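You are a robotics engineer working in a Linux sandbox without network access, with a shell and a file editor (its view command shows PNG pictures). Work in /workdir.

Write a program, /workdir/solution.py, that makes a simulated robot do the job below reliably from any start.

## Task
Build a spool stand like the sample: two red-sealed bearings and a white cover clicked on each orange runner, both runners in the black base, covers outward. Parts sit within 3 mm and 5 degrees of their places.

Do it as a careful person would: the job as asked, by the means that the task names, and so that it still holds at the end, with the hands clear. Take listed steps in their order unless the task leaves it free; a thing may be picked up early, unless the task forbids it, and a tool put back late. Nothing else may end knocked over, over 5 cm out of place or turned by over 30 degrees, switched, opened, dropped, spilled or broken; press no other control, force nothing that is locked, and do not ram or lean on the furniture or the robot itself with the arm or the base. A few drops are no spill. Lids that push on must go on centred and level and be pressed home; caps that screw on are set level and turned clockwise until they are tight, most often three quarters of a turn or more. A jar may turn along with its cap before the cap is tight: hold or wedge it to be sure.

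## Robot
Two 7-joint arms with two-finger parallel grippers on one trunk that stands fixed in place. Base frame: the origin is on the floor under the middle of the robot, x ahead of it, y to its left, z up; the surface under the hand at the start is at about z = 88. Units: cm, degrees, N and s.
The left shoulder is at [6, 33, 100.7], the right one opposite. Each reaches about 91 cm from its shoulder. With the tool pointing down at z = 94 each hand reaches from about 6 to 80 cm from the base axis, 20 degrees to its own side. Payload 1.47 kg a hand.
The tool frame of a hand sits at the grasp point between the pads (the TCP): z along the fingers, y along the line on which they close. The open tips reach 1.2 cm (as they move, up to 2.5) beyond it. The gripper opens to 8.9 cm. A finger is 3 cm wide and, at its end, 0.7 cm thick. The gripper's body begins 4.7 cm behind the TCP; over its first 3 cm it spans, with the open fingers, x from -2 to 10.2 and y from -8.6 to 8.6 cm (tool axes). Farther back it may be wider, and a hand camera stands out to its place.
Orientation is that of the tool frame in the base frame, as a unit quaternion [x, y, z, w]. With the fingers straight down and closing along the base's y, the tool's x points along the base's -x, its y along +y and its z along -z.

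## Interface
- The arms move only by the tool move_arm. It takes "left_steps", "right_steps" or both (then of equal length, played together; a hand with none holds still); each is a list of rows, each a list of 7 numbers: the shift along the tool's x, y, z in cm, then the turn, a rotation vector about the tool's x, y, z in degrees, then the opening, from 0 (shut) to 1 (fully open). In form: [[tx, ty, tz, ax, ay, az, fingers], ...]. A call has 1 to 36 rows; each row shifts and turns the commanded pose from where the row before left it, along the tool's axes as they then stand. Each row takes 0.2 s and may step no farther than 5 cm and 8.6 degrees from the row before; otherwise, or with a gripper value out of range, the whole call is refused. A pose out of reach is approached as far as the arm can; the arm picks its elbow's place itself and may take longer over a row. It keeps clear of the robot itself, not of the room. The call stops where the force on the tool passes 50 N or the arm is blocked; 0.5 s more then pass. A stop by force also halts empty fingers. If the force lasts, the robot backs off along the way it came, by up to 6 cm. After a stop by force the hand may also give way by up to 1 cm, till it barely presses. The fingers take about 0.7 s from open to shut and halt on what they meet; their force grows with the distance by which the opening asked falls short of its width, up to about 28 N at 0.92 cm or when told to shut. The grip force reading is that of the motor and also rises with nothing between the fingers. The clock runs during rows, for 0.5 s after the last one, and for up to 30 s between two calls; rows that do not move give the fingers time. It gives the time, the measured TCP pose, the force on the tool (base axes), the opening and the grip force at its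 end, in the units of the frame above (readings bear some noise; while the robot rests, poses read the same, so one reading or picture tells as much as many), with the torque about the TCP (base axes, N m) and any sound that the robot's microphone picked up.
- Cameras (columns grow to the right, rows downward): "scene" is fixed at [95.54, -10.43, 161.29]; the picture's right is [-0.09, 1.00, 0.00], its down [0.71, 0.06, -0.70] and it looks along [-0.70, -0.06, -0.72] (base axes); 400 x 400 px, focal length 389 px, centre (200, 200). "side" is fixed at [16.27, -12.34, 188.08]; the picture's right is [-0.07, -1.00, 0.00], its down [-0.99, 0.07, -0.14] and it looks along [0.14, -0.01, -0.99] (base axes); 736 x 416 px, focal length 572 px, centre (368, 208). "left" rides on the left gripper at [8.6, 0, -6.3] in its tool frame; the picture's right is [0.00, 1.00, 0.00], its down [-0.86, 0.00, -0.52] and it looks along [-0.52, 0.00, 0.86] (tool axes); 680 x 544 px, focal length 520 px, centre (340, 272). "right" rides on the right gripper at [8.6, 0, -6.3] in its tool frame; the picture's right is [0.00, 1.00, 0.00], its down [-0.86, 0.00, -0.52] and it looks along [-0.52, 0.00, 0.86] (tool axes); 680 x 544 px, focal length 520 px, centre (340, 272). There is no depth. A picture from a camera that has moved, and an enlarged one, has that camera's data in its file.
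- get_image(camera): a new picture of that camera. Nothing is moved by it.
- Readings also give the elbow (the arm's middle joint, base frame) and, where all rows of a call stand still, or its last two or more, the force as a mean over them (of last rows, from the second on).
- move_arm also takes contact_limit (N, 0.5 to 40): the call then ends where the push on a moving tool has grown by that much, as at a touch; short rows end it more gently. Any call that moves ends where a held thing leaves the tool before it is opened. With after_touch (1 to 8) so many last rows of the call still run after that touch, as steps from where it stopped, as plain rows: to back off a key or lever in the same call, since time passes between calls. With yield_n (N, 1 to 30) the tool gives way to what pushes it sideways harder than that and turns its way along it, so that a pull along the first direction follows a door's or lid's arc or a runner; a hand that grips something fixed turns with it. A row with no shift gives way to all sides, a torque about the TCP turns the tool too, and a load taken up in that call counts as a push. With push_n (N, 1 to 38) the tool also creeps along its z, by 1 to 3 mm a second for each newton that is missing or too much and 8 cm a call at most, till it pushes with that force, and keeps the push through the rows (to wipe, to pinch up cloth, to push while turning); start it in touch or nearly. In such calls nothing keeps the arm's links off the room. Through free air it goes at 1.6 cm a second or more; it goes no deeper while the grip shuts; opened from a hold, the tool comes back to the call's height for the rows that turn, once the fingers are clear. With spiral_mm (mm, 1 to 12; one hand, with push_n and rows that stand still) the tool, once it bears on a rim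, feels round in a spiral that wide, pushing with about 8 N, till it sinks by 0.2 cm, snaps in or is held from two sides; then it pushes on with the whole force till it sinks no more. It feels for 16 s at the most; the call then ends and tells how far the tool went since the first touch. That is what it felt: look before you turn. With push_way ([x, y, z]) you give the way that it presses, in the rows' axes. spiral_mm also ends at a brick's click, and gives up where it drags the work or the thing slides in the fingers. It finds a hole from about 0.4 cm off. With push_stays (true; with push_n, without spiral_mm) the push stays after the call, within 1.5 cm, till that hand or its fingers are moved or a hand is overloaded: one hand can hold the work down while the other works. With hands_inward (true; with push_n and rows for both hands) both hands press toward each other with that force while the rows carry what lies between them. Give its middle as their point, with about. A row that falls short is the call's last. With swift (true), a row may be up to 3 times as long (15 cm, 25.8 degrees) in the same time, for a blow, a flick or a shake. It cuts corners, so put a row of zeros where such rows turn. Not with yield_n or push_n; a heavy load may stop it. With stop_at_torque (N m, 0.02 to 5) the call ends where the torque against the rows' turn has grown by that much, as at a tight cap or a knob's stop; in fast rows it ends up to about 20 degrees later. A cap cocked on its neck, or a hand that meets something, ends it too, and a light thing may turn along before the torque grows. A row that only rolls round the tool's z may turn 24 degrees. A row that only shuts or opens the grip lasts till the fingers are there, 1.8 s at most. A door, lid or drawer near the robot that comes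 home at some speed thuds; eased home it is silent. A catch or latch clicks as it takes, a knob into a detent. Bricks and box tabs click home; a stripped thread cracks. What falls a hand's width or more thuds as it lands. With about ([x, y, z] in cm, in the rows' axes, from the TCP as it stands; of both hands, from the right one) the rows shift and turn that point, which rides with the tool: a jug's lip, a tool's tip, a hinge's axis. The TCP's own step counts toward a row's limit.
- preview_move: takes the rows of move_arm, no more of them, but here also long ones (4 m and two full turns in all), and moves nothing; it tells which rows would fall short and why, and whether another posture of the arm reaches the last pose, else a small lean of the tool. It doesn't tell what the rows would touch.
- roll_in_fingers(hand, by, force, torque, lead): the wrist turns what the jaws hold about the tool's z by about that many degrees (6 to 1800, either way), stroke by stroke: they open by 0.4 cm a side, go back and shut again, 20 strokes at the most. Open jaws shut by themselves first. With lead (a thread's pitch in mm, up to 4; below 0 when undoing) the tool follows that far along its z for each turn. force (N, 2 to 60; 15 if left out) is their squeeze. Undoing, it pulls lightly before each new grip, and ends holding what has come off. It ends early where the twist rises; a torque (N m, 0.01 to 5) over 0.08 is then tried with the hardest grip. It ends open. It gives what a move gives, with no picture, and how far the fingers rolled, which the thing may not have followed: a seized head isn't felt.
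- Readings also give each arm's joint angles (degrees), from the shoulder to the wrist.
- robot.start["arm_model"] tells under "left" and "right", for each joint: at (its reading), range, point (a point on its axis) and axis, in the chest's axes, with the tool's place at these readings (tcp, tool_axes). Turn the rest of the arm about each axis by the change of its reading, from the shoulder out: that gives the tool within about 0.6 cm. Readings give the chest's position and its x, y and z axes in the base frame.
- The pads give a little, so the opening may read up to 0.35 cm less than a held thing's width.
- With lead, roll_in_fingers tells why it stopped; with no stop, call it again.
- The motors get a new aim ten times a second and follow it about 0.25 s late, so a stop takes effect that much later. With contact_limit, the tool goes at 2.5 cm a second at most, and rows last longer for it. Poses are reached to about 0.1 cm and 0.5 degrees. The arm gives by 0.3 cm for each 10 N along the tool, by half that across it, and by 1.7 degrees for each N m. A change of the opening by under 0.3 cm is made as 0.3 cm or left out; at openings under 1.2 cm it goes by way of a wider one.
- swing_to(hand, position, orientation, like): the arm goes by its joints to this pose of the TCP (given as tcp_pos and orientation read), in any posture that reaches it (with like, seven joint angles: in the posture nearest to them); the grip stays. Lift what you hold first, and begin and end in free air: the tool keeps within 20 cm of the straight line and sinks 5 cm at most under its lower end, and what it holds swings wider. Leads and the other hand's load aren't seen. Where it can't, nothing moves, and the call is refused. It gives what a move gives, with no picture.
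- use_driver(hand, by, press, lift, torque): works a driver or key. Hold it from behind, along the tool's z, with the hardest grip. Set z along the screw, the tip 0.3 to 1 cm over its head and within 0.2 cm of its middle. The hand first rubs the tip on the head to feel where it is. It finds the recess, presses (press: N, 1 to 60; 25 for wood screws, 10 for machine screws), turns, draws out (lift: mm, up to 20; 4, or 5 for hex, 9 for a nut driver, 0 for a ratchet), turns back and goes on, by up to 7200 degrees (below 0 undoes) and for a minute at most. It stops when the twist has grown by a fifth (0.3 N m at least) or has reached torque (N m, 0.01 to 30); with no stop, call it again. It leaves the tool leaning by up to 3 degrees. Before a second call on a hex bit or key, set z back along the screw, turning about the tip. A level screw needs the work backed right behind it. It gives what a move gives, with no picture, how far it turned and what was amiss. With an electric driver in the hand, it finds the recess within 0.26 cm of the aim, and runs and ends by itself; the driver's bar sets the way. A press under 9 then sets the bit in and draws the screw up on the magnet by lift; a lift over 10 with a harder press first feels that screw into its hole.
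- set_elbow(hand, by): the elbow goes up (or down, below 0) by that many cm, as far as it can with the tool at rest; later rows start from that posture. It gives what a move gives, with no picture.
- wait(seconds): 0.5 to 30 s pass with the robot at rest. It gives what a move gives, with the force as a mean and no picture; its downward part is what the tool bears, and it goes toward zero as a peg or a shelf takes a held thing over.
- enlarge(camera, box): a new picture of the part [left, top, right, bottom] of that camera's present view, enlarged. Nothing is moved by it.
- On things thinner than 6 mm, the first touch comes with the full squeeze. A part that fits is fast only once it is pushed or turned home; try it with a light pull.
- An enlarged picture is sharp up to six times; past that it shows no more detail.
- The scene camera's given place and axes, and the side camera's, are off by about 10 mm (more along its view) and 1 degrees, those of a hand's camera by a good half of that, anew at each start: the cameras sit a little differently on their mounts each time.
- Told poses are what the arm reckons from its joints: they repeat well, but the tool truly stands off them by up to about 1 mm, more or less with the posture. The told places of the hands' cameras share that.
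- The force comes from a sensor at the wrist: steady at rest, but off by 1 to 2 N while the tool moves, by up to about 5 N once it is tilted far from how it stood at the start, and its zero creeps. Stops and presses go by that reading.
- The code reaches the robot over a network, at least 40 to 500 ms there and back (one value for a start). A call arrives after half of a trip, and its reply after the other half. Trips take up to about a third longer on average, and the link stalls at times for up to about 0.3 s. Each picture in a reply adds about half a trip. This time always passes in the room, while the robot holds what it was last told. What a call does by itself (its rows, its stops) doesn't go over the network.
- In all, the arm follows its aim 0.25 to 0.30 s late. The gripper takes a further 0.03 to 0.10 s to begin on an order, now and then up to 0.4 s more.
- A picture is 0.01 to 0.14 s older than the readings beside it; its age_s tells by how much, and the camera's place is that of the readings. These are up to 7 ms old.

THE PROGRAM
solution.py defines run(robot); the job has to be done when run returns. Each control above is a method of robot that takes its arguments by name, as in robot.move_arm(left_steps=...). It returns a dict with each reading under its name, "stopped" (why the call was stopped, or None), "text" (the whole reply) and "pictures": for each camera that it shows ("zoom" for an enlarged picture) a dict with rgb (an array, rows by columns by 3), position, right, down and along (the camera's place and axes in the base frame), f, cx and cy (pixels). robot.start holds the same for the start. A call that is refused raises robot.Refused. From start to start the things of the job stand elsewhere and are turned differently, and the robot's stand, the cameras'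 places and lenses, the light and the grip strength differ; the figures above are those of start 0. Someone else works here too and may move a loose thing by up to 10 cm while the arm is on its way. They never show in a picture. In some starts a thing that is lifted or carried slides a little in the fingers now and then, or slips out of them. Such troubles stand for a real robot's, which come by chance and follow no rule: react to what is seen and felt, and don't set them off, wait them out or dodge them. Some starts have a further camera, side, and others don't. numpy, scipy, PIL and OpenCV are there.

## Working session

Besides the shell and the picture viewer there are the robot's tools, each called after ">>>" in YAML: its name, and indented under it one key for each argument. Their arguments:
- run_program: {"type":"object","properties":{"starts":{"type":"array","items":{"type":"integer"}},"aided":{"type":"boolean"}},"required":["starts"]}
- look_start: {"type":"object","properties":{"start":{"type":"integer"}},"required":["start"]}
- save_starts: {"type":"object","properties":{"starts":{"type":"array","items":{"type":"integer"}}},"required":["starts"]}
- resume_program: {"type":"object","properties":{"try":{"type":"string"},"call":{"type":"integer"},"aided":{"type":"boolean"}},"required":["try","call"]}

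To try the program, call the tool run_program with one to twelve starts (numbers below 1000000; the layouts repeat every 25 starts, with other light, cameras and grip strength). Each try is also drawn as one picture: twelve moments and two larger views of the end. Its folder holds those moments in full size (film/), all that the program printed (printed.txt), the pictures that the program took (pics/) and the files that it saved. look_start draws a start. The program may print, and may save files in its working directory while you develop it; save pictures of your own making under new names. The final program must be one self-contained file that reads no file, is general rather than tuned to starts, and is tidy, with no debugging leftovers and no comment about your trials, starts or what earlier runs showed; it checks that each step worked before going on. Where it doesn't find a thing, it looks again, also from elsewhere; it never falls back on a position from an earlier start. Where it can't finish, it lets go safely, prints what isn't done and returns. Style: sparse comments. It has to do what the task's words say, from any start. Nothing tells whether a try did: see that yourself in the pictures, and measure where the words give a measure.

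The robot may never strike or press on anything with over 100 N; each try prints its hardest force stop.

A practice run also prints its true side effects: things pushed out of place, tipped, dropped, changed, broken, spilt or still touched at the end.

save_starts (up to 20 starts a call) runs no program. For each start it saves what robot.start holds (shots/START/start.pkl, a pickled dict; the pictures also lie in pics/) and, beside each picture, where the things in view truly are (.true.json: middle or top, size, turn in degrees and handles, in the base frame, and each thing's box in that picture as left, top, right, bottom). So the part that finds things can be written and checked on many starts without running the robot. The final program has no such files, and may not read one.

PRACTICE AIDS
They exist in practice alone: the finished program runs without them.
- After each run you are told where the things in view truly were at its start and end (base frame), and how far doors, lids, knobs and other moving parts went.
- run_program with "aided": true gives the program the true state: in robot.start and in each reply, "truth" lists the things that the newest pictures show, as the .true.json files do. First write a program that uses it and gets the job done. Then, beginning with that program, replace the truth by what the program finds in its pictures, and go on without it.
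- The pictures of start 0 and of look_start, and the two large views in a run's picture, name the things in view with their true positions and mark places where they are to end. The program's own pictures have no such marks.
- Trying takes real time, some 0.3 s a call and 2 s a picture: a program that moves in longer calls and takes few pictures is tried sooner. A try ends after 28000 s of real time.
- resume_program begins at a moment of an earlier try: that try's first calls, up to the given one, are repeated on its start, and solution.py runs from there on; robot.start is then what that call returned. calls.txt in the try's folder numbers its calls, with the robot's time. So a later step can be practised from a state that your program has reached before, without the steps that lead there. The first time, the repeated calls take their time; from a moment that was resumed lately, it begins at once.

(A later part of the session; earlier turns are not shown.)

```bash
cd /workdir; cat src/b_vision.py
```

```text
# ---------------------------------------------------------------- seeing

WOOD = (0.17, 0.24, 4.85)
ON_TABLE = (3, 3, 0.1, 0, 0, 30)
ANYHOW = (3, 3, 1.5, 10, 10, 30)


def ramp(values, zero, one):
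    return np.clip((values - zero) / (one - zero), 0, 1)


def told_pose(picture):
    axes = np.column_stack([picture[key] for key in ('right', 'down', 'along')])
    return frame(Rotation.from_matrix(axes).as_matrix(), picture['position'])


class Camera:
    """The lens of a picture, set at a pose, with the things that may stand in its view."""

    def __init__(self, picture, pose, blockers):
        self.pose, self.blockers = pose, blockers
        self.f, self.middle = picture['f'], np.array([picture['cx'], picture['cy']]) - 0.5
        self.size = np.array(np.shape(picture['rgb'])[1::-1])

    def project(self, points, camera=None):
        local = apply(inv(self.pose if camera is None else camera), points)
        return self.middle + self.f * local[..., :2] / np.maximum(local[..., 2:], 0.5)

    def depth(self, points):
        return apply(inv(self.pose), points)[..., 2]

    def on_plane(self, pixels, z):
        rays = np.c_[(pixels - self.middle) / self.f, np.ones(len(pixels))] @ self.pose[:3, :3].T
        return self.pose[:3, 3] + rays * (z - self.pose[2, 3]) / np.minimum(rays[:, 2:], -0.05)

    def scale(self, point):
        return self.f / max(self.depth(point), 1.0)

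    def inside(self, pixels, margin=0):
        return np.all((pixels >= margin) & (pixels <= self.size - 1 - margin), -1)

    def mask(self, shape):
        mask = np.zeros(self.size[::-1], np.uint8)
        for _, points in shape.solids:
            if self.depth(points).min() > 1:
                cv2.fillConvexPoly(mask, cv2.convexHull(np.rint(self.project(points)).astype(np.int32)), 1)
        return mask > 0

    def first_hits(self, solids, pixels):
        """For each pixel's ray, the depth and the colour of the nearest solid."""
        rays = np.c_[(pixels - self.middle) / self.f, np.ones(len(pixels))]
        depth, colours = np.full(len(pixels), np.inf), np.full(len(pixels), '', 'U6')
        to_camera = inv(self.pose)
        for colour, points in solids:
            faces = ConvexHull(apply(to_camera, points)).equations
            slope = rays @ faces[:, :3].T
            cut = -faces[:, 3] / np.where(abs(slope) < 1e-9, 1e-9, slope)
            enter, leave = np.where(slope < 0, cut, 0).max(1), np.where(slope >= 0, cut, np.inf).min(1)
            hit = (enter < leave) & (enter < depth)
            depth[hit], colours[hit] = enter[hit], colour
        return depth, colours

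    def share_seen(self, shape, pose):
        """How much of the shape lies in the picture and behind nothing."""
        grid = np.array(list(itertools.product(np.linspace(0.04, 0.96, 7), np.linspace(0.1, 0.9, 4), (0.2, 0.9))))
        points = apply(pose, shape.points.min(0) + grid * np.ptp(shape.points, axis=0))
        pixels = self.project(points)
        free = self.first_hits(self.blockers.solids, pixels)[0] > self.depth(points) - 0.5
        return np.mean(self.inside(pixels, 12) & free)


class View(Camera):
    """A hand camera's picture, with colours judged against the wood of the table."""

    def __init__(self, picture, correction, blockers, wood=WOOD):
        self.picture, self.told = picture, told_pose(picture)
        super().__init__(picture, self.told @ correction, blockers)
        rgb = cv2.GaussianBlur(np.asarray(picture['rgb'], np.float32), (0, 0), 0.8)
        red, green, blue = cv2.split(rgb + 6)
        tones = np.dstack([np.log(red / green), np.log(green / blue), np.log(green)])
        woody = (abs(tones[..., 0] - 0.19) < 0.13) & (abs(tones[..., 1] - 0.28) < 0.14)
        self.wood = np.median(tones[woody][::7], 0) if woody.mean() > 0.12 else np.float32(wood)
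        warm, yellow, light = cv2.split(tones - self.wood)
        grey = ramp(warm + yellow, -0.1, -0.26)
        self.likeness = {
            'orange': ramp(warm, 0.15, 0.35) * ramp(yellow, -0.02, 0.1),
            'red': ramp(warm - yellow, 0.2, 0.4) * ramp(yellow, 0.08, -0.02),
            'white': grey * ramp(light, -1.25, -0.95),
            'black': np.maximum(grey * ramp(light, 0.0, -0.3), ramp(light, -0.6, -0.9)),
            'bright': grey * ramp(light, -0.45, -0.2),
            'wood': ramp(abs(warm - 0.03), 0.14, 0.08) * ramp(abs(yellow - 0.03), 0.18, 0.1) * (light > -1.1),
        }
        self.lit, self.channels = light > -0.65, np.log([red, green, blue])
        # Linear mixes that vanish on the surroundings, so that shadows do not shift an edge.
        self.signal = {
            'orange': red - np.exp(self.wood[0]) * green,
            'red': red - green,
            'white': blue - 0.7 * np.exp(-self.wood[0] - self.wood[1]) * red,
            'black': -40 * np.log(red),
            'hole': -40 * np.log(green),
            'crease': 40 * np.log(red),
        }

    def behind(self, shapes):
        """The same view, with these shapes in its way as well."""
        view = copy.copy(self)
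        view.blockers = sum(shapes, self.blockers)
        return view

    def sample(self, image, pixels):
        pixels = np.asarray(pixels, np.float32)
        grid = pixels.reshape(len(pixels), -1, 2)
        values = cv2.remap(image, grid, None, cv2.INTER_LINEAR, borderMode=cv2.BORDER_REPLICATE)
        return values.reshape(pixels.shape[:-1])


def along_curve(points, pixels, spacing):
    """Evenly spread points of a closed convex curve, and the outward normals of its picture."""
    sides = np.roll(pixels, -1, 0) - pixels
    lengths = norm(sides, axis=1) + 1e-9
    ends = np.cumsum(lengths)
    count = max(int(ends[-1] / spacing), 12)
    places = (np.arange(count) + 0.5) * ends[-1] / count
    side = np.searchsorted(ends, places)
    rest = ((ends[side] - places) / lengths[side])[:, None]
    sense = np.sign(np.sum(pixels[:, 0] * sides[:, 1] - pixels[:, 1] * sides[:, 0]))
    normals = sense * sides[side, ::-1] * (1, -1) / lengths[side, None]
    return points[side] * rest + np.roll(points, -1, 0)[side] * (1 - rest), normals


def visible_edges(view, shape, pose, fine=True):
    """Points of the shape at which the picture should change colour: points, normals, colours."""
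    placed = shape.at(pose)
    spacing = np.clip(0.12 * view.scale(placed.centre), 2.5, 8)
    curves = []
    for colour, points in placed.solids:
        if colour != 'steel':
            pixels = view.project(points)
            hull = cv2.convexHull(pixels.astype(np.float32), returnPoints=False)[:, 0]
            curves.append((*along_curve(points[hull], pixels[hull], spacing), colour))
    for colour, points, face, side in placed.marks:
        if (fine or colour == 'red') and angle_between(face, view.pose[:3, 3] - points[0]) < 68:
            points, normals = along_curve(points, view.project(points), 0.7 * spacing)
            curves.append((points, side * normals, colour))
    if not curves:
        return np.zeros((0, 3)), np.zeros((0, 2)), np.zeros(0, 'U6')
    points, normals = (np.vstack([curve[i] for curve in curves]) for i in (0, 1))
    colours = np.concatenate([[colour] * len(spread) for spread, _, colour in curves])
    pixels = view.project(points)
    probes = np.vstack([pixels + reach * normals for reach in (-2, 1, 3, 7)])
    depth, behind = (a.reshape(4, -1) for a in view.first_hits(placed.solids + view.blockers.solids, probes))
    hidden = (depth < view.depth(points) - 0.3) & (behind != colours)
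    blends = (behind[1:] == colours) | ((behind[1:] == 'steel') & (colours == 'white'))
    keep = view.inside(pixels, 5) & ~hidden[:3].any(0) & ~blends[:2].any(0)
    # A side face that shows only as a thin strip has two edges that cannot be told apart.
    crease, same = colours == 'crease', behind[1:] == behind[0]
    strip = crease & same[0] & ~same[2]
    beside = (cdist(pixels, pixels[strip]) < 8) & (normals @ normals[strip].T > 0.95)
    keep &= ~beside.any(1) & (~crease | same.all(0))
    return apply(inv(pose), points[keep]), normals[keep], colours[keep]


def find_edges(view, pixels, normals, colours, reach):
    """How far along each normal the picture's edge lies; NaN where there is none."""
    steps = np.arange(-int(reach) - 6, int(reach) + 6.1, 0.5)
    lines, across = pixels[:, None] + steps[:, None] * normals[:, None], normals[:, None, ::-1] * (1.5, -1.5)
    offsets = np.full(len(pixels), np.nan)

    def fall(image, rows):
        signal = sum(view.sample(image, lines[rows] + k * across[rows]) for k in (-1, 0, 1)) / 3
        return -ndimage.gaussian_filter1d(signal, 1.5, axis=1, order=1)

    def note_peaks(rows, strength, allowed):
        peak = np.where(allowed, strength, -np.inf).argmax(1).clip(1, len(steps) - 2)
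        before, top, after = (strength[np.arange(len(rows)), peak + k] for k in (-1, 0, 1))
        found = np.any(allowed, -1) & (top >= before) & (top >= after) & (top > 0.5)
        exact = steps[peak] + 0.25 * (after - before) / np.maximum(2 * top - before - after, 1e-6)
        offsets[rows[found]] = exact[found]

    for colour in set(colours):
        rows = np.flatnonzero(colours == colour)
        strength, allowed = fall(view.signal[colour], rows), abs(steps) <= min(reach, 5)
        if colour in view.likeness:
            likeness = view.sample(view.likeness[colour], lines[rows])
            change = ndimage.correlate1d(likeness, np.r_[np.ones(8), 0, -np.ones(8)] / 8, axis=1, mode='nearest')
            score = change * (abs(steps) <= reach) * (1 - 0.3 * abs(steps) / reach)
            allowed = (abs(steps - steps[score.argmax(1), None]) <= 3) & (score.max(1, keepdims=True) > 0.25)
        note_peaks(rows, abs(strength) if colour == 'crease' else strength, allowed)
    # In shade or gloss a colour is lost; close to the expected place any clear edge will do.
    rows = np.flatnonzero(np.isnan(offsets) & (colours != 'red') & (colours != 'crease'))
    if reach < 6 and len(rows):
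        note_peaks(rows, 30 * norm([fall(channel, rows) for channel in view.channels], axis=0), abs(steps) <= 3)
    return offsets


class Fit:
    """The pose at which a shape's edges match a picture.

    freedom gives the expected error of the guess along and about `axes`; 0 holds that part fixed.
    """

    def __init__(self, view, shape, guess, freedom=ON_TABLE, axes=np.eye(3), search=1.0):
        self.view, self.shape, self.pose, self.score, self.count = view, shape, guess, 0.0, 0
        pivot = frame(axes, apply(guess, shape.centre))
        local, freedom = inv(pivot) @ guess, np.array(freedom, float)
        scale = view.scale(pivot[:3, 3])
        state = np.zeros(6)

        def posed(values):
            return pivot @ twist(values * freedom) @ local

        for part in (1, 0.7, 0.35, 0.15, 0, 0) if search else (0, 0, 0):
            reach = max(part * search * scale, 4)
            points, normals, colours = visible_edges(view, shape, posed(state), reach < 6 and part < 0.3)
            if len(points) < 12:
                return
            pixels = view.project(apply(posed(state), points))
            offsets = find_edges(view, pixels, normals, colours, reach)
            seen = np.isfinite(offsets)
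            if seen.sum() < 10:
                return
            points, normals, targets = points[seen], normals[seen], (pixels + offsets[:, None] * normals)[seen]

            def misses(values):
                return np.sum((view.project(apply(posed(values), points)) - targets) * normals, 1)

            miss = misses(state)
            slopes = np.column_stack([(misses(state + 1e-3 * unit) - miss) / 1e-3 for unit in np.eye(6)])
            for softness in (1, 0.5, 0.3, 0.2, 0.15):
                weighted = slopes.T * 0.3 / (1 + (miss / (softness * reach)) ** 2) * (4 / reach) ** 2
                state -= np.linalg.solve(weighted @ slopes + np.eye(6), weighted @ miss + state)
                miss = misses(state)
        close = abs(miss) < max(1.3, 0.035 * scale)
        weights = np.where(colours == 'crease', 0.3, 1.0)
        self.pose, self.count, self.score = posed(state), int(close.sum()), weights[seen][close].sum() / weights.sum()
        self.points, self.normals, self.targets = points[close], normals[close], targets[close]

    def merit(self):
        return self.score * min(self.count, 40)

    def convincing(self, least=0.6):
        """Most of the shape is in view, its edges match and its faces have the right colours."""
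        view, placed = self.view, self.shape.at(self.pose)
        if self.score < least or self.count < 30 or view.share_seen(self.shape, self.pose) < 0.4:
            return False
        pixels = np.argwhere(view.mask(placed))[::11, ::-1]
        colours = view.first_hits(placed.solids + view.blockers.solids, pixels)[1]
        return all(view.sample(view.likeness[colour], pixels[colours == colour]).mean() > 0.55
                   for colour, share in (('orange', 0.15), ('black', 0.15), ('white', 0.45))
                   if np.mean(colours == colour) > share)

    def stands_alone(self):
        """There is mostly wood around it, so it is no piece of something bigger."""
        view, placed = self.view, self.shape.at(self.pose)
        gap = ndimage.distance_transform_edt(~view.mask(placed)) / view.scale(placed.centre)
        around = (gap > 0.35) & (gap < 1.1) & ~view.mask(view.blockers)
        return around.any() and view.likeness['wood'][around].mean() > 0.65


def best_fit(view, shape, guesses, freedom=ON_TABLE, axes=np.eye(3), search=1.0):
    best = max((Fit(view, shape, guess, freedom, axes, search) for guess in guesses), key=Fit.merit)
    if 0.3 < best.score < 0.8:
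        nearby = [best.pose @ shift(*step) for step in circle((0, 0), 0.2, 4)]
        best = max([best] + [Fit(view, shape, guess, freedom, axes, 0) for guess in nearby], key=Fit.merit)
    return best


def blobs(view, colours, known):
    """Pixel lists of the patches that have one of these colours and belong to no known shape."""
    mask = np.uint8((sum(view.likeness[colour] for colour in colours) > 0.5) & ~view.mask(sum(known, view.blockers)))
    if colours == ('red',):
        mask = cv2.morphologyEx(mask, cv2.MORPH_CLOSE, np.ones((7, 7)))
    else:
        mask = cv2.morphologyEx(mask, cv2.MORPH_OPEN, np.ones((7, 7)))
    count, labels, stats, _ = cv2.connectedComponentsWithStats(mask)
    return [np.argwhere(labels == i)[:, ::-1] for i in range(1, count) if stats[i, cv2.CC_STAT_AREA] > 15]


def detect(view, part, table, freedom=ON_TABLE, rest=np.eye(4), known=()):
    """Fits of all things in the picture that look like this part lying on the table."""
    shape, found = part.shape, []
    lying = apply(rest, shape.points)
    low, high = lying.min(0), lying.max(0)
    middle, length = (low + high) / 2, high[0] - low[0]
    for pixels in blobs(view, part.colours, known):
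        spots = view.on_plane(pixels, table + 0.75 * (high[2] - low[2]))[:, :2]
        spread, directions = np.linalg.eigh(np.cov(spots.T))
        if not 0.55 * length < np.sqrt(12 * spread[1]) < 1.3 * length:
            continue
        yaw = heading(directions[:, 1])
        guesses = [shift(*spots.mean(0), table) @ turn(z=yaw) @ shift(-middle[0], -middle[1], -low[2]) @ rest
                   for yaw in {'bearing': (0,), 'base': (yaw,)}.get(part.kind, (yaw, yaw + 180))]
        fit = best_fit(view, shape, guesses, part.limited(freedom), search=part.search)
        if fit.convincing():
            found.append(fit)
    return found


def detect_loose(view, table, freedom):
    return [(kind, fit) for kind in SHAPES for fit in detect(view, Part(kind), table, freedom)
            if kind == 'bearing' or fit.stands_alone()]


def camera_correction(groups, table):
    """The camera's offset on its mount, from fits of resting parts seen from several sides."""
    def misses(values):
        result = []
        for fits, (x, y, yaw) in zip(groups, values[6:].reshape(-1, 3)):
            pose = shift(x, y, table - fits[0].pose[2, 3]) @ fits[0].pose @ turn(z=yaw)
            for fit in fits:
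                flip = turn(z=180 * (pose[:3, 0] @ fit.pose[:3, 0] < 0))
                pixels = fit.view.project(apply(pose @ flip, fit.points), fit.view.told @ twist(values[:6]))
                result.append(np.sum((pixels - fit.targets) * fit.normals, 1))
        return np.concatenate(result + [0.1 * values])

    solved = least_squares(misses, np.zeros(6 + 3 * len(groups)), loss='soft_l1')
    return twist(solved.x[:6]), np.percentile(abs(solved.fun), 90)


def rib_contrast(view, pose):
    """How clearly the picture shows the rib of a cover that lies face up at this pose."""
    def profile(places):
        grid = np.array(list(itertools.product(places, np.arange(1.55, 2.8, 0.05), [PLATE + RIB / 3])))
        light = view.sample(view.channels[1], view.project(apply(pose, grid))).reshape(len(places), -1)
        return np.median(light - ndimage.gaussian_filter1d(light, 5, axis=1, mode='nearest'), 0)

    return np.ptp(profile(np.linspace(-1.9, 1.9, 21))[3:-3])
```

```bash
cd /workdir; cat src/c_arm.py; cat src/d_table.py
```

```text
# ---------------------------------------------------------------- the arms

FULL_OPENING = 8.9
ELBOW_HOUSING = 12.0
CROSSING = 25.5  # how far a hand may go to the side where the other one is parked


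class Chain:
    """Kinematics of one arm, for postures with the elbow up."""

    def __init__(self, start, side):
        model = start['arm_model'][side]
        chest = frame(np.transpose(start['chest axes']), start['chest position'])
        self.at, self.range = np.array(model['at']), np.array(model['range'])
        self.points, self.axes = apply(chest, model['point']), np.array(model['axis']) @ chest[:3, :3].T
        self.tool = chest @ frame(np.transpose(model['tool_axes']), model['tcp'])
        self.shoulder = self.points[0]
        self.roll_sense = np.sign(self.axes[6] @ self.tool[:3, 2])
        self.span = norm(self.points[3] - self.shoulder) + norm(self.points[4] - self.points[3])
        wrist = apply(inv(self.tool), self.points[5])
        self.wrist_back, self.wrist_side = -wrist[2], norm(wrist[:2])

    def forward(self, joints):
        pose, points, axes = np.eye(4), [], []
        for angle, point, axis in zip(joints - self.at, self.points, self.axes):
            points.append(apply(pose, point))
            axes.append(pose[:3, :3] @ axis)
            rotation = cv2.Rodrigues(np.radians(angle) * axis)[0]
            pose = pose @ frame(rotation, point - rotation @ point)
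        return pose @ self.tool, np.array(points), np.array(axes)

    def step(self, joints, goal, lean=None):
        """The least change of the joints toward the goal; with lean, the elbow goes that far to the left."""
        pose, points, axes = self.forward(joints)
        miss = np.r_[goal[:3, 3] - pose[:3, 3], 30 * np.radians(rotvec(goal @ inv(pose)))]
        slopes = np.vstack([np.cross(axes, pose[:3, 3] - points).T, 30 * axes.T])
        if lean is not None:
            left = self.leftward(points)
            miss = np.r_[miss, lean - (points[3] - self.shoulder) @ left]
            slopes = np.vstack([slopes, np.cross(axes, points[3] - points) @ left * (np.arange(7) < 3)])
        change = np.degrees(slopes.T @ np.linalg.solve(slopes @ slopes.T + 0.5 * np.eye(len(miss)), miss))
        return joints + change * min(1, 20 / max(abs(change).max(), 1e-9)), norm(miss)

    def leftward(self, points):
        left = np.cross(UP, points[4] - self.shoulder)
        return left / norm(left)

    def solve(self, goal, lean=0):
        bearing = heading(goal[:3, 3] - self.wrist_back * goal[:3, 2] - self.shoulder)
        joints = np.array([bearing * self.axes[0, 2], 15, 0, 70, 0, 55, 0.0])
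        joints[6] = self.roll_sense * lean_and_roll(inv(self.forward(joints)[0]) @ goal)[1]
        for leaning in np.linspace(0, lean, abs(lean) // 2 + 1):
            for _ in range(40):
                joints, miss = self.step(joints, goal, leaning)
                if miss < 0.3:
                    break
            else:
                return None
        joints[6] = wrap(joints[6])
        return joints

    def awkwardness(self, joints, way):
        """How far, at worst along the way, the elbow sticks out sideways or a joint nears its limit."""
        worst = 0.0
        for goal in way:
            for _ in range(2):
                joints, _ = self.step(joints, goal)
            _, points, axes = self.forward(joints)
            housing = points[3] - ELBOW_HOUSING * axes[3]
            outside = abs(housing[1]) - abs(self.shoulder[1]) - ELBOW_HOUSING - 1
            leaning = abs((points[3] - self.shoulder) @ self.leftward(points)) - 19
            bent = (abs(joints - self.range.mean(1)) - np.ptp(self.range, 1) / 2 + 12).max()
            worst = max(worst, outside, leaning / 4, bent / 5, (abs(joints[2]) - 125) / 20)
        return worst

    def slack(self, goal):
        """How far the arm is from being stretched."""
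        shoulder = apply(inv(goal), self.shoulder)
        return self.span - np.hypot(norm(shoulder[:2]) - self.wrist_side, shoulder[2] + self.wrist_back)

    def strain(self, goal):
        """0 for an easy pose, about 1 near a limit of the arm, infinite beyond it."""
        slack, outward = self.slack(goal), goal[:3, 3] - self.shoulder
        if slack < 1 or norm(outward[:2]) < 20:
            return np.inf
        roll = abs(wrap(heading(goal[:3, 0]) - heading(outward)))
        if goal[2, 2] > -0.995:
            joints = self.solve(goal)
            if joints is None or joints[5] < 18 or np.any(abs(joints - self.range.mean(1)) > np.ptp(self.range, 1) / 2 - 10):
                return np.inf
            roll = abs(joints[6])
        return ramp(slack, 3, 1) + ramp(roll, 110, 155) + roll / 900 if roll < 155 else np.inf


def lean_and_roll(step):
    """Splits a turn into the lean of the z axis (a rotation vector) and the roll about it."""
    axis = np.cross(UP, step[:3, 2])
    lean = axis / max(norm(axis), 1e-9) * angle_between(UP, step[:3, 2])
    return lean, heading((turn(*-lean) @ step)[:3, 0])


def straight_way(start, goal, pace, extra_roll=0):
    lean, roll = lean_and_roll(inv(start) @ goal)
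    roll, way = roll + extra_roll, goal[:3, 3] - start[:3, 3]
    count = int(max(norm(way) / pace, np.hypot(norm(lean), roll) / 8)) + 1
    return [shift(*(t * way)) @ start @ turn(*(t * lean)) @ turn(z=t * roll) for t in np.linspace(0, 1, count + 1)]


class Link:
    """The robot, and its latest readings."""

    def __init__(self, robot):
        self.robot, self.readings, self.snapped = robot, dict(robot.start), False

    def __call__(self, control, **arguments):
        try:
            reply = getattr(self.robot, control)(**arguments)
        except self.robot.Refused as refusal:
            raise Trouble(f'{control} was refused: {refusal}') from None
        self.readings.update(reply)
        self.snapped |= 'snap' in str(reply.get('heard'))
        return reply


class Arm:
    def __init__(self, link, side):
        self.link, self.side = link, side
        self.sign = 1 if side == 'left' else -1
        self.chain = Chain(link.readings, side)
        self.aim, self.asked_opening = self.pose, FULL_OPENING
        self.correction, self.wood, self.table = np.eye(4), WOOD, TABLE
        self.load = self.hold = self.load_width = None
        self.lens = link.readings['pictures'][side]
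        self.mount = inv(self.pose) @ told_pose(self.lens)
        self.mishaps = []

    def read(self, name):
        return np.array(self.link.readings[f'{self.side}_{name}'], float)

    @property
    def pose(self):
        return frame(Rotation.from_quat(self.read('orientation')).as_matrix(), self.read('tcp_pos'))

    @property
    def opening(self):
        return float(self.read('grip_width'))

    @property
    def fingers(self):
        return finger_shape(self.opening).at(self.pose)

    def reaches(self, pose, spare=1.0):
        across = -self.sign * apply(pose, hand_points(4.0)[0])[:, 1]
        return self.chain.slack(pose) > spare and across.max() < CROSSING

    def fail(self, pose, reason):
        self.mishaps.append(pose)
        raise Trouble(f'the {self.side} hand {reason}')

    def wariness(self, pose):
        """A cost on poses like those at which something went wrong before."""
        return 2.5 * sum(norm((pose - mishap)[:2, 3]) < 2 and norm(rotvec(inv(pose) @ mishap)) < 20
                         for mishap in self.mishaps)

    def play(self, steps, **options):
        rows = [[*map(float, step), self.asked_opening / FULL_OPENING] for step in steps]
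        for first in range(0, len(rows), 36):
            reply = self.link('move_arm', **{f'{self.side}_steps': rows[first:first + 36]}, **options)
            if reply['stopped']:
                break
        return reply

    def way_to(self, goal, pace=3.5, start=None):
        """Poses on a straight line, rolling the way that the last joint allows."""
        start = self.aim if start is None else start
        roll, joints = lean_and_roll(inv(start) @ goal)[1], self.chain.solve(goal)
        extra = 0
        if joints is not None and abs(roll) > 15:
            needed = self.chain.roll_sense * (joints[6] - self.read('joint angles')[6])
            extra = 360 * round((needed - roll) / 360)
        return straight_way(start, goal, pace, extra)

    def move(self, goal, pace=3.5, settle=0, touch=None):
        """Goes to the goal; with touch, only until the push has grown by that many newtons."""
        way = self.way_to(goal, pace)
        steps = [np.r_[step[:3, 3], rotvec(step)] for step in (inv(a) @ b for a, b in zip(way, way[1:]))]
        reply = self.play(steps + [np.zeros(6)] * settle, **({'contact_limit': touch} if touch else {}))
        miss = inv(goal) @ self.pose
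        if not reply['stopped'] and norm(self.read('wrist_force')) > 4:
            self.aim = goal
        elif reply['stopped'] or norm(miss[:3, 3]) > 0.25 or norm(rotvec(miss)) > 1.5:
            self.aim = self.pose
        else:
            self.aim = goal @ twist(0.6 * np.r_[miss[:3, 3], rotvec(miss)])
        self.check_load()
        if not touch and (reply['stopped'] or norm(miss[:3, 3]) > 2.5):
            self.fail(goal, 'fell short')
        return reply

    def better_posture(self, way):
        """Joint angles at the way's start from which it is less awkward to follow, or None."""
        now = self.chain.awkwardness(self.read('joint angles'), way)
        if now < 0.3:
            return None
        postures = [self.chain.solve(way[0], lean) for lean in (6, 0, 11, 16, -6)]
        costed = [(self.chain.awkwardness(joints, way), joints) for joints in postures
                  if joints is not None and abs(joints[6] - self.read('joint angles')[6]) < 150]
        cost, joints = min(costed, key=lambda option: option[0], default=(np.inf, None))
        return joints if cost < now - 0.25 else None

    def swing(self, pose, joints):
        """Changes the arm's posture, where the robot finds a way to."""
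        try:
            reply = self.link('swing_to', hand=self.side, position=pose[:3, 3].tolist(), like=joints.tolist(),
                              orientation=Rotation.from_matrix(pose[:3, :3]).as_quat().tolist())
        except Trouble:
            return
        self.aim = self.pose
        self.check_load()
        if reply['stopped']:
            self.fail(pose, 'was stopped')

    def approach(self, goal, pace=0.5, settle=0):
        """Goes to a goal near other things, slowly enough to stop at a touch."""
        stopped = self.move(goal, pace, settle, touch=7)['stopped']
        if norm((self.pose - goal)[:3, 3]) > (0.3 if stopped else 0.6):
            self.fail(goal, 'met something on its way' if stopped else 'fell short')

    def move_exactly(self, goal):
        for _ in range(3):
            self.move(goal, pace=1.5, settle=2)
            miss = inv(goal) @ self.pose
            if norm(miss[:2, 3]) < 0.06 and abs(miss[2, 3]) < 0.12 and norm(rotvec(miss)) < 0.5:
                return

    def press(self, force):
        """Pushes along the fingers; with no force given, as hard as a move allows."""
        if force:
            self.play([np.zeros(6)] * 8, push_n=force)
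            self.aim = self.pose
        else:
            self.move(self.aim @ shift(z=3.5), pace=0.15, touch=40)

    def back_off(self, distance):
        self.move(self.aim @ shift(z=-distance), pace=1.5)

    def set_opening(self, opening):
        opening = float(np.clip(opening, 0, FULL_OPENING))
        if abs(opening - self.asked_opening) > 0.05:
            self.asked_opening = opening
            self.play([np.zeros(6)])

    def take(self, part, hold, width):
        self.set_opening(width - 1.2)
        if not self.asked_opening + 0.4 < self.opening < width + 0.35:
            self.set_opening(width + 1.0)
            self.fail(self.aim, f'missed a {part.kind}')
        self.load, self.hold, self.load_width = part, hold, self.opening

    def check_load(self):
        part = self.load
        if part is None:
            return
        part.pose = self.pose @ self.hold
        if self.opening < self.load_width - 0.6:
            self.load = None
            part.fall()
            raise Trouble(f'a {part.kind} slipped out of the {self.side} hand')

    def release(self, gap=1.0):
        self.load = None
        self.set_opening(self.opening + gap)


# ---------------------------------------------------------------- room on the table

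@functools.lru_cache(maxsize=64)
def hand_points(opening):
    """Points on the underside of the hand (tool frame), and the room that each should have around it."""
    inner, tip = opening / 2, tip_reach(opening)
    fingers = [(x, side * (inner + out), z) for side in (-1, 1) for x in np.linspace(-1.5, 1.5, 5)
               for out, z in ((0.1, tip), (0.7, tip), (1.3, tip - 1.9), (1.6, tip - 4.5))]
    body = [(x, y, z) for x in (-2.5, 2.5) for y in np.linspace(-inner - 4.4, inner + 4.4, 7) for z in (-4.5, -8)]
    camera = [(x, y, z) for x in (5, 8, 10.8) for y in (-3, 0, 3) for z in (-4.6, -8)]
    wrist = [(x, y, z) for x, y in circle((0, 0), 6.5, 10) for z in (-11, -16, -22)]
    points = np.array(fingers + body + camera + wrist)
    return points, np.arange(len(points)) >= len(fingers)


class Floorplan:
    """Heights over the table top. Space counts as free only where wood has been seen through it."""

    CORNER, CELL, CELLS, TALL = np.array([5.0, -70.0]), 0.25, (420, 520), 12

    def __init__(self):
        self.coarse = np.full((self.CELLS[0] // 4, self.CELLS[1] // 4), self.TALL, np.float32)
        self.edge = None

    def height(self, point):
        cell = np.floor(point[:2] - self.CORNER).astype(int)
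        return self.coarse[tuple(np.clip(cell, 0, np.array(self.coarse.shape) - 1))]

    def carve(self, view, fits, table):
        def disc(radius):
            return cv2.getStructuringElement(cv2.MORPH_ELLIPSE, (2 * radius + 1,) * 2)

        free = np.uint8((view.likeness['wood'] > 0.5) & view.lit)
        free = cv2.morphologyEx(free, cv2.MORPH_OPEN, disc(4))
        for fit in fits:
            free |= cv2.dilate(np.uint8(view.mask(fit.shape.at(fit.pose))), disc(5))
        free = cv2.erode(cv2.dilate(free, disc(6)), disc(9))
        spots = self.CORNER + np.indices(self.coarse.shape).reshape(2, -1).T + 0.5
        for height in range(self.TALL):
            pixels = view.project(level(spots, table + height))
            seen = (view.inside(pixels, 3) & (view.sample(free, pixels) > 0)).reshape(self.coarse.shape)
            self.coarse[seen] = np.minimum(self.coarse[seen], height)
        wood = ndimage.binary_opening(self.coarse == 0, np.ones((3, 9)))
        if wood.any():
            self.edge = self.CORNER[0] + np.percentile(wood.argmax(0)[wood.any(0)], 25)


class Relief:
    """The floor plan with these shapes standing on it."""

    def __init__(self, plan, shapes):
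        self.plan = plan
        self.heights = np.kron(plan.coarse, np.ones((4, 4), np.float32))
        x, y = np.indices(plan.CELLS) * plan.CELL + plan.CORNER[:, None, None]
        self.heights[(self.heights == plan.TALL) & ((x > plan.edge + 40) | (abs(y) > 46))] = 40
        front = int((plan.edge + 2 - plan.CORNER[0]) / plan.CELL)
        self.heights[:front] = 0
        for _, points in sorted((solid for shape in shapes for solid in shape.solids), key=lambda s: s[1][:, 2].max()):
            outline = np.int32(np.column_stack(self.cells(points))[:, ::-1])
            cv2.fillConvexPoly(self.heights, cv2.convexHull(outline.copy()), float(points[:, 2].max() - TABLE))
        self.widened = [cv2.dilate(self.heights, cv2.getStructuringElement(cv2.MORPH_ELLIPSE, (size, size)))
                        for size in (1, 3, 7, 11, 27)]
        bare = self.heights == 0
        bare[:front] = False
        self.distances = ndimage.distance_transform_edt(bare) * plan.CELL

    def cells(self, points):
        cells = np.floor((np.asarray(points)[..., :2] - self.plan.CORNER) / self.plan.CELL).astype(int)
        return tuple(np.moveaxis(np.clip(cells, 0, np.array(self.plan.CELLS) - 1), -1, 0))

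    def room(self, points):
        """Distance from each point to the nearest thing or to the table's edge."""
        return self.distances[self.cells(points)]

    def buried(self, points, widening, above=0.0):
        heights = self.widened[widening][self.cells(points)]
        return (points[:, 2] - TABLE < heights + above) & ((heights > 0) | (points[:, 2] < TABLE - 0.3))

    def crowding(self, tool, opening):
        """0 where the hand has ample room, above 10 where it may touch something."""
        points, bulky = hand_points(opening)
        points = apply(tool, points)
        fingers, body = points[~bulky], points[bulky]
        hits = np.count_nonzero(self.buried(points, 0)) + np.count_nonzero(body[:, 2] < TABLE + 1)
        return ((10 + hits if hits else 0) + 2 * self.buried(fingers, 1).any() + 0.5 * self.buried(fingers, 2).any()
                + 2 * self.buried(body, 3, 0.5).any() + 0.7 * self.buried(body, 4, 0.5).any())

    def passable(self, way, opening, carried):
        points = np.vstack([hand_points(opening)[0], carried])
        return not self.buried(np.vstack([apply(tool, points) for tool in way]), 2, 0.8).any()

    def free_poses(self, part, gap, yaws):
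        """Poses at which the part, resting as it does now, keeps this gap to everything else."""
        centre = shift(*-part.centre[:2]) @ part.pose
        hull = cv2.convexHull(np.float32(apply(centre, part.shape.points)[:, :2]))[:, 0]
        outline = level(np.vstack([along_curve(hull, hull, 1.2)[0], hull / 2]), 0)
        spots = np.argwhere(self.distances[::8, ::8] > gap) * 8 * self.plan.CELL + self.plan.CORNER
        for yaw in yaws:
            fits = self.room(spots[:, None] + apply(turn(z=yaw), outline)[:, :2]).min(1) > gap
            turned = turn(z=yaw) @ centre
            yield from (shift(*spot) @ turned for spot in spots[fits])


# ---------------------------------------------------------------- grips

FINGER_GAP = 0.04


class Grip:
    """A way to take a resting part: `tool` is the hand's pose in the part's frame."""

    def __init__(self, part, spot, yaw, width, lean=0, cost=0.0):
        self.width, self.lean, self.cost = width, lean, cost + abs(lean) / 12
        self.opening = min(width + 1.1, FULL_OPENING)
        # Leaning fingers meet the part near their lower corner.
        along = 1.3 * np.clip(lean / 20, -1, 1)
        rise = (1.5 - abs(along)) * np.sin(np.radians(abs(lean))) - 0.08 * bool(lean)
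        self.tool = (inv(part.pose) @ shift(*spot) @ shift(z=rise) @ turn(z=yaw) @ DOWN @ turn(y=lean)
                     @ shift(along, 0, -tip_reach(width)))


def grips_across(part, places, leans):
    """Grips across a long part, at these distances from its middle."""
    yaw, floor = heading(part.pose[:3, 0]), apply(part.pose, part.shape.points)[:, 2].min()
    flat = shift(*part.pose[:2, 3], floor) @ turn(z=yaw)
    solids = [points for _, points in part.shape.at(inv(flat) @ part.pose).solids]
    for x in places:
        between = np.vstack([s for s in solids if s[:, 0].min() < x + 1.4 and s[:, 0].max() > x - 1.4])
        low, high = between.min(0), between.max(0)
        spot = apply(flat, (x, (low[1] + high[1]) / 2, max(FINGER_GAP, high[2] - 2.6)))
        for flip, lean in itertools.product((0, 180), leans):
            yield Grip(part, spot, yaw + flip, high[1] - low[1], lean, abs(x) / 4)


def grips_for(part, leans=(0,)):
    if part.kind == 'bearing':
        spot = part.centre + (0, 0, FINGER_GAP - BEARING_HEIGHT / 2)
        return [Grip(part, spot, yaw, 2 * BEARING_RADIUS, lean) for yaw in range(0, 360, 15) for lean in leans]
    grips = list(grips_across(part, (0, -1, 1) if part.kind == 'runner' else (0, -1.2, 1.2, -2.6, 2.6), leans))
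    if part.kind == 'runner' and not part.mounted and part.pose[2, 2] > 0.99:
        block = apply(part.pose, (0, 1.0, PLATE + 0.12))
        grips += [Grip(part, block, heading(part.pose[:3, 1]) + flip, 5.16, lean, 1.0)
                  for flip in (0, 180) for lean in leans]
    return grips


def end_grips(part):
    return list(grips_across(part, (-4.2, 4.2), (0,)))


def edge_grip(x, flip, thickness=THICKNESS):
    """The hand's pose on a runner or cover, from its upper edge and across its thickness."""
    return shift(x, 3.6 if thickness > PLATE else 4.85, thickness / 2) @ turn(x=90) @ turn(z=flip)


def cheapest(options, enough=np.inf, most=500):
    """The option of least cost. Each is (first estimate, function giving what comes on top, choice)."""
    best, least = None, enough
    for estimate, rest, choice in sorted(options, key=lambda option: option[0])[:most]:
        if estimate >= least:
            break
        cost = estimate + rest()
        if cost < least:
            best, least = choice, cost
    return best, least
```

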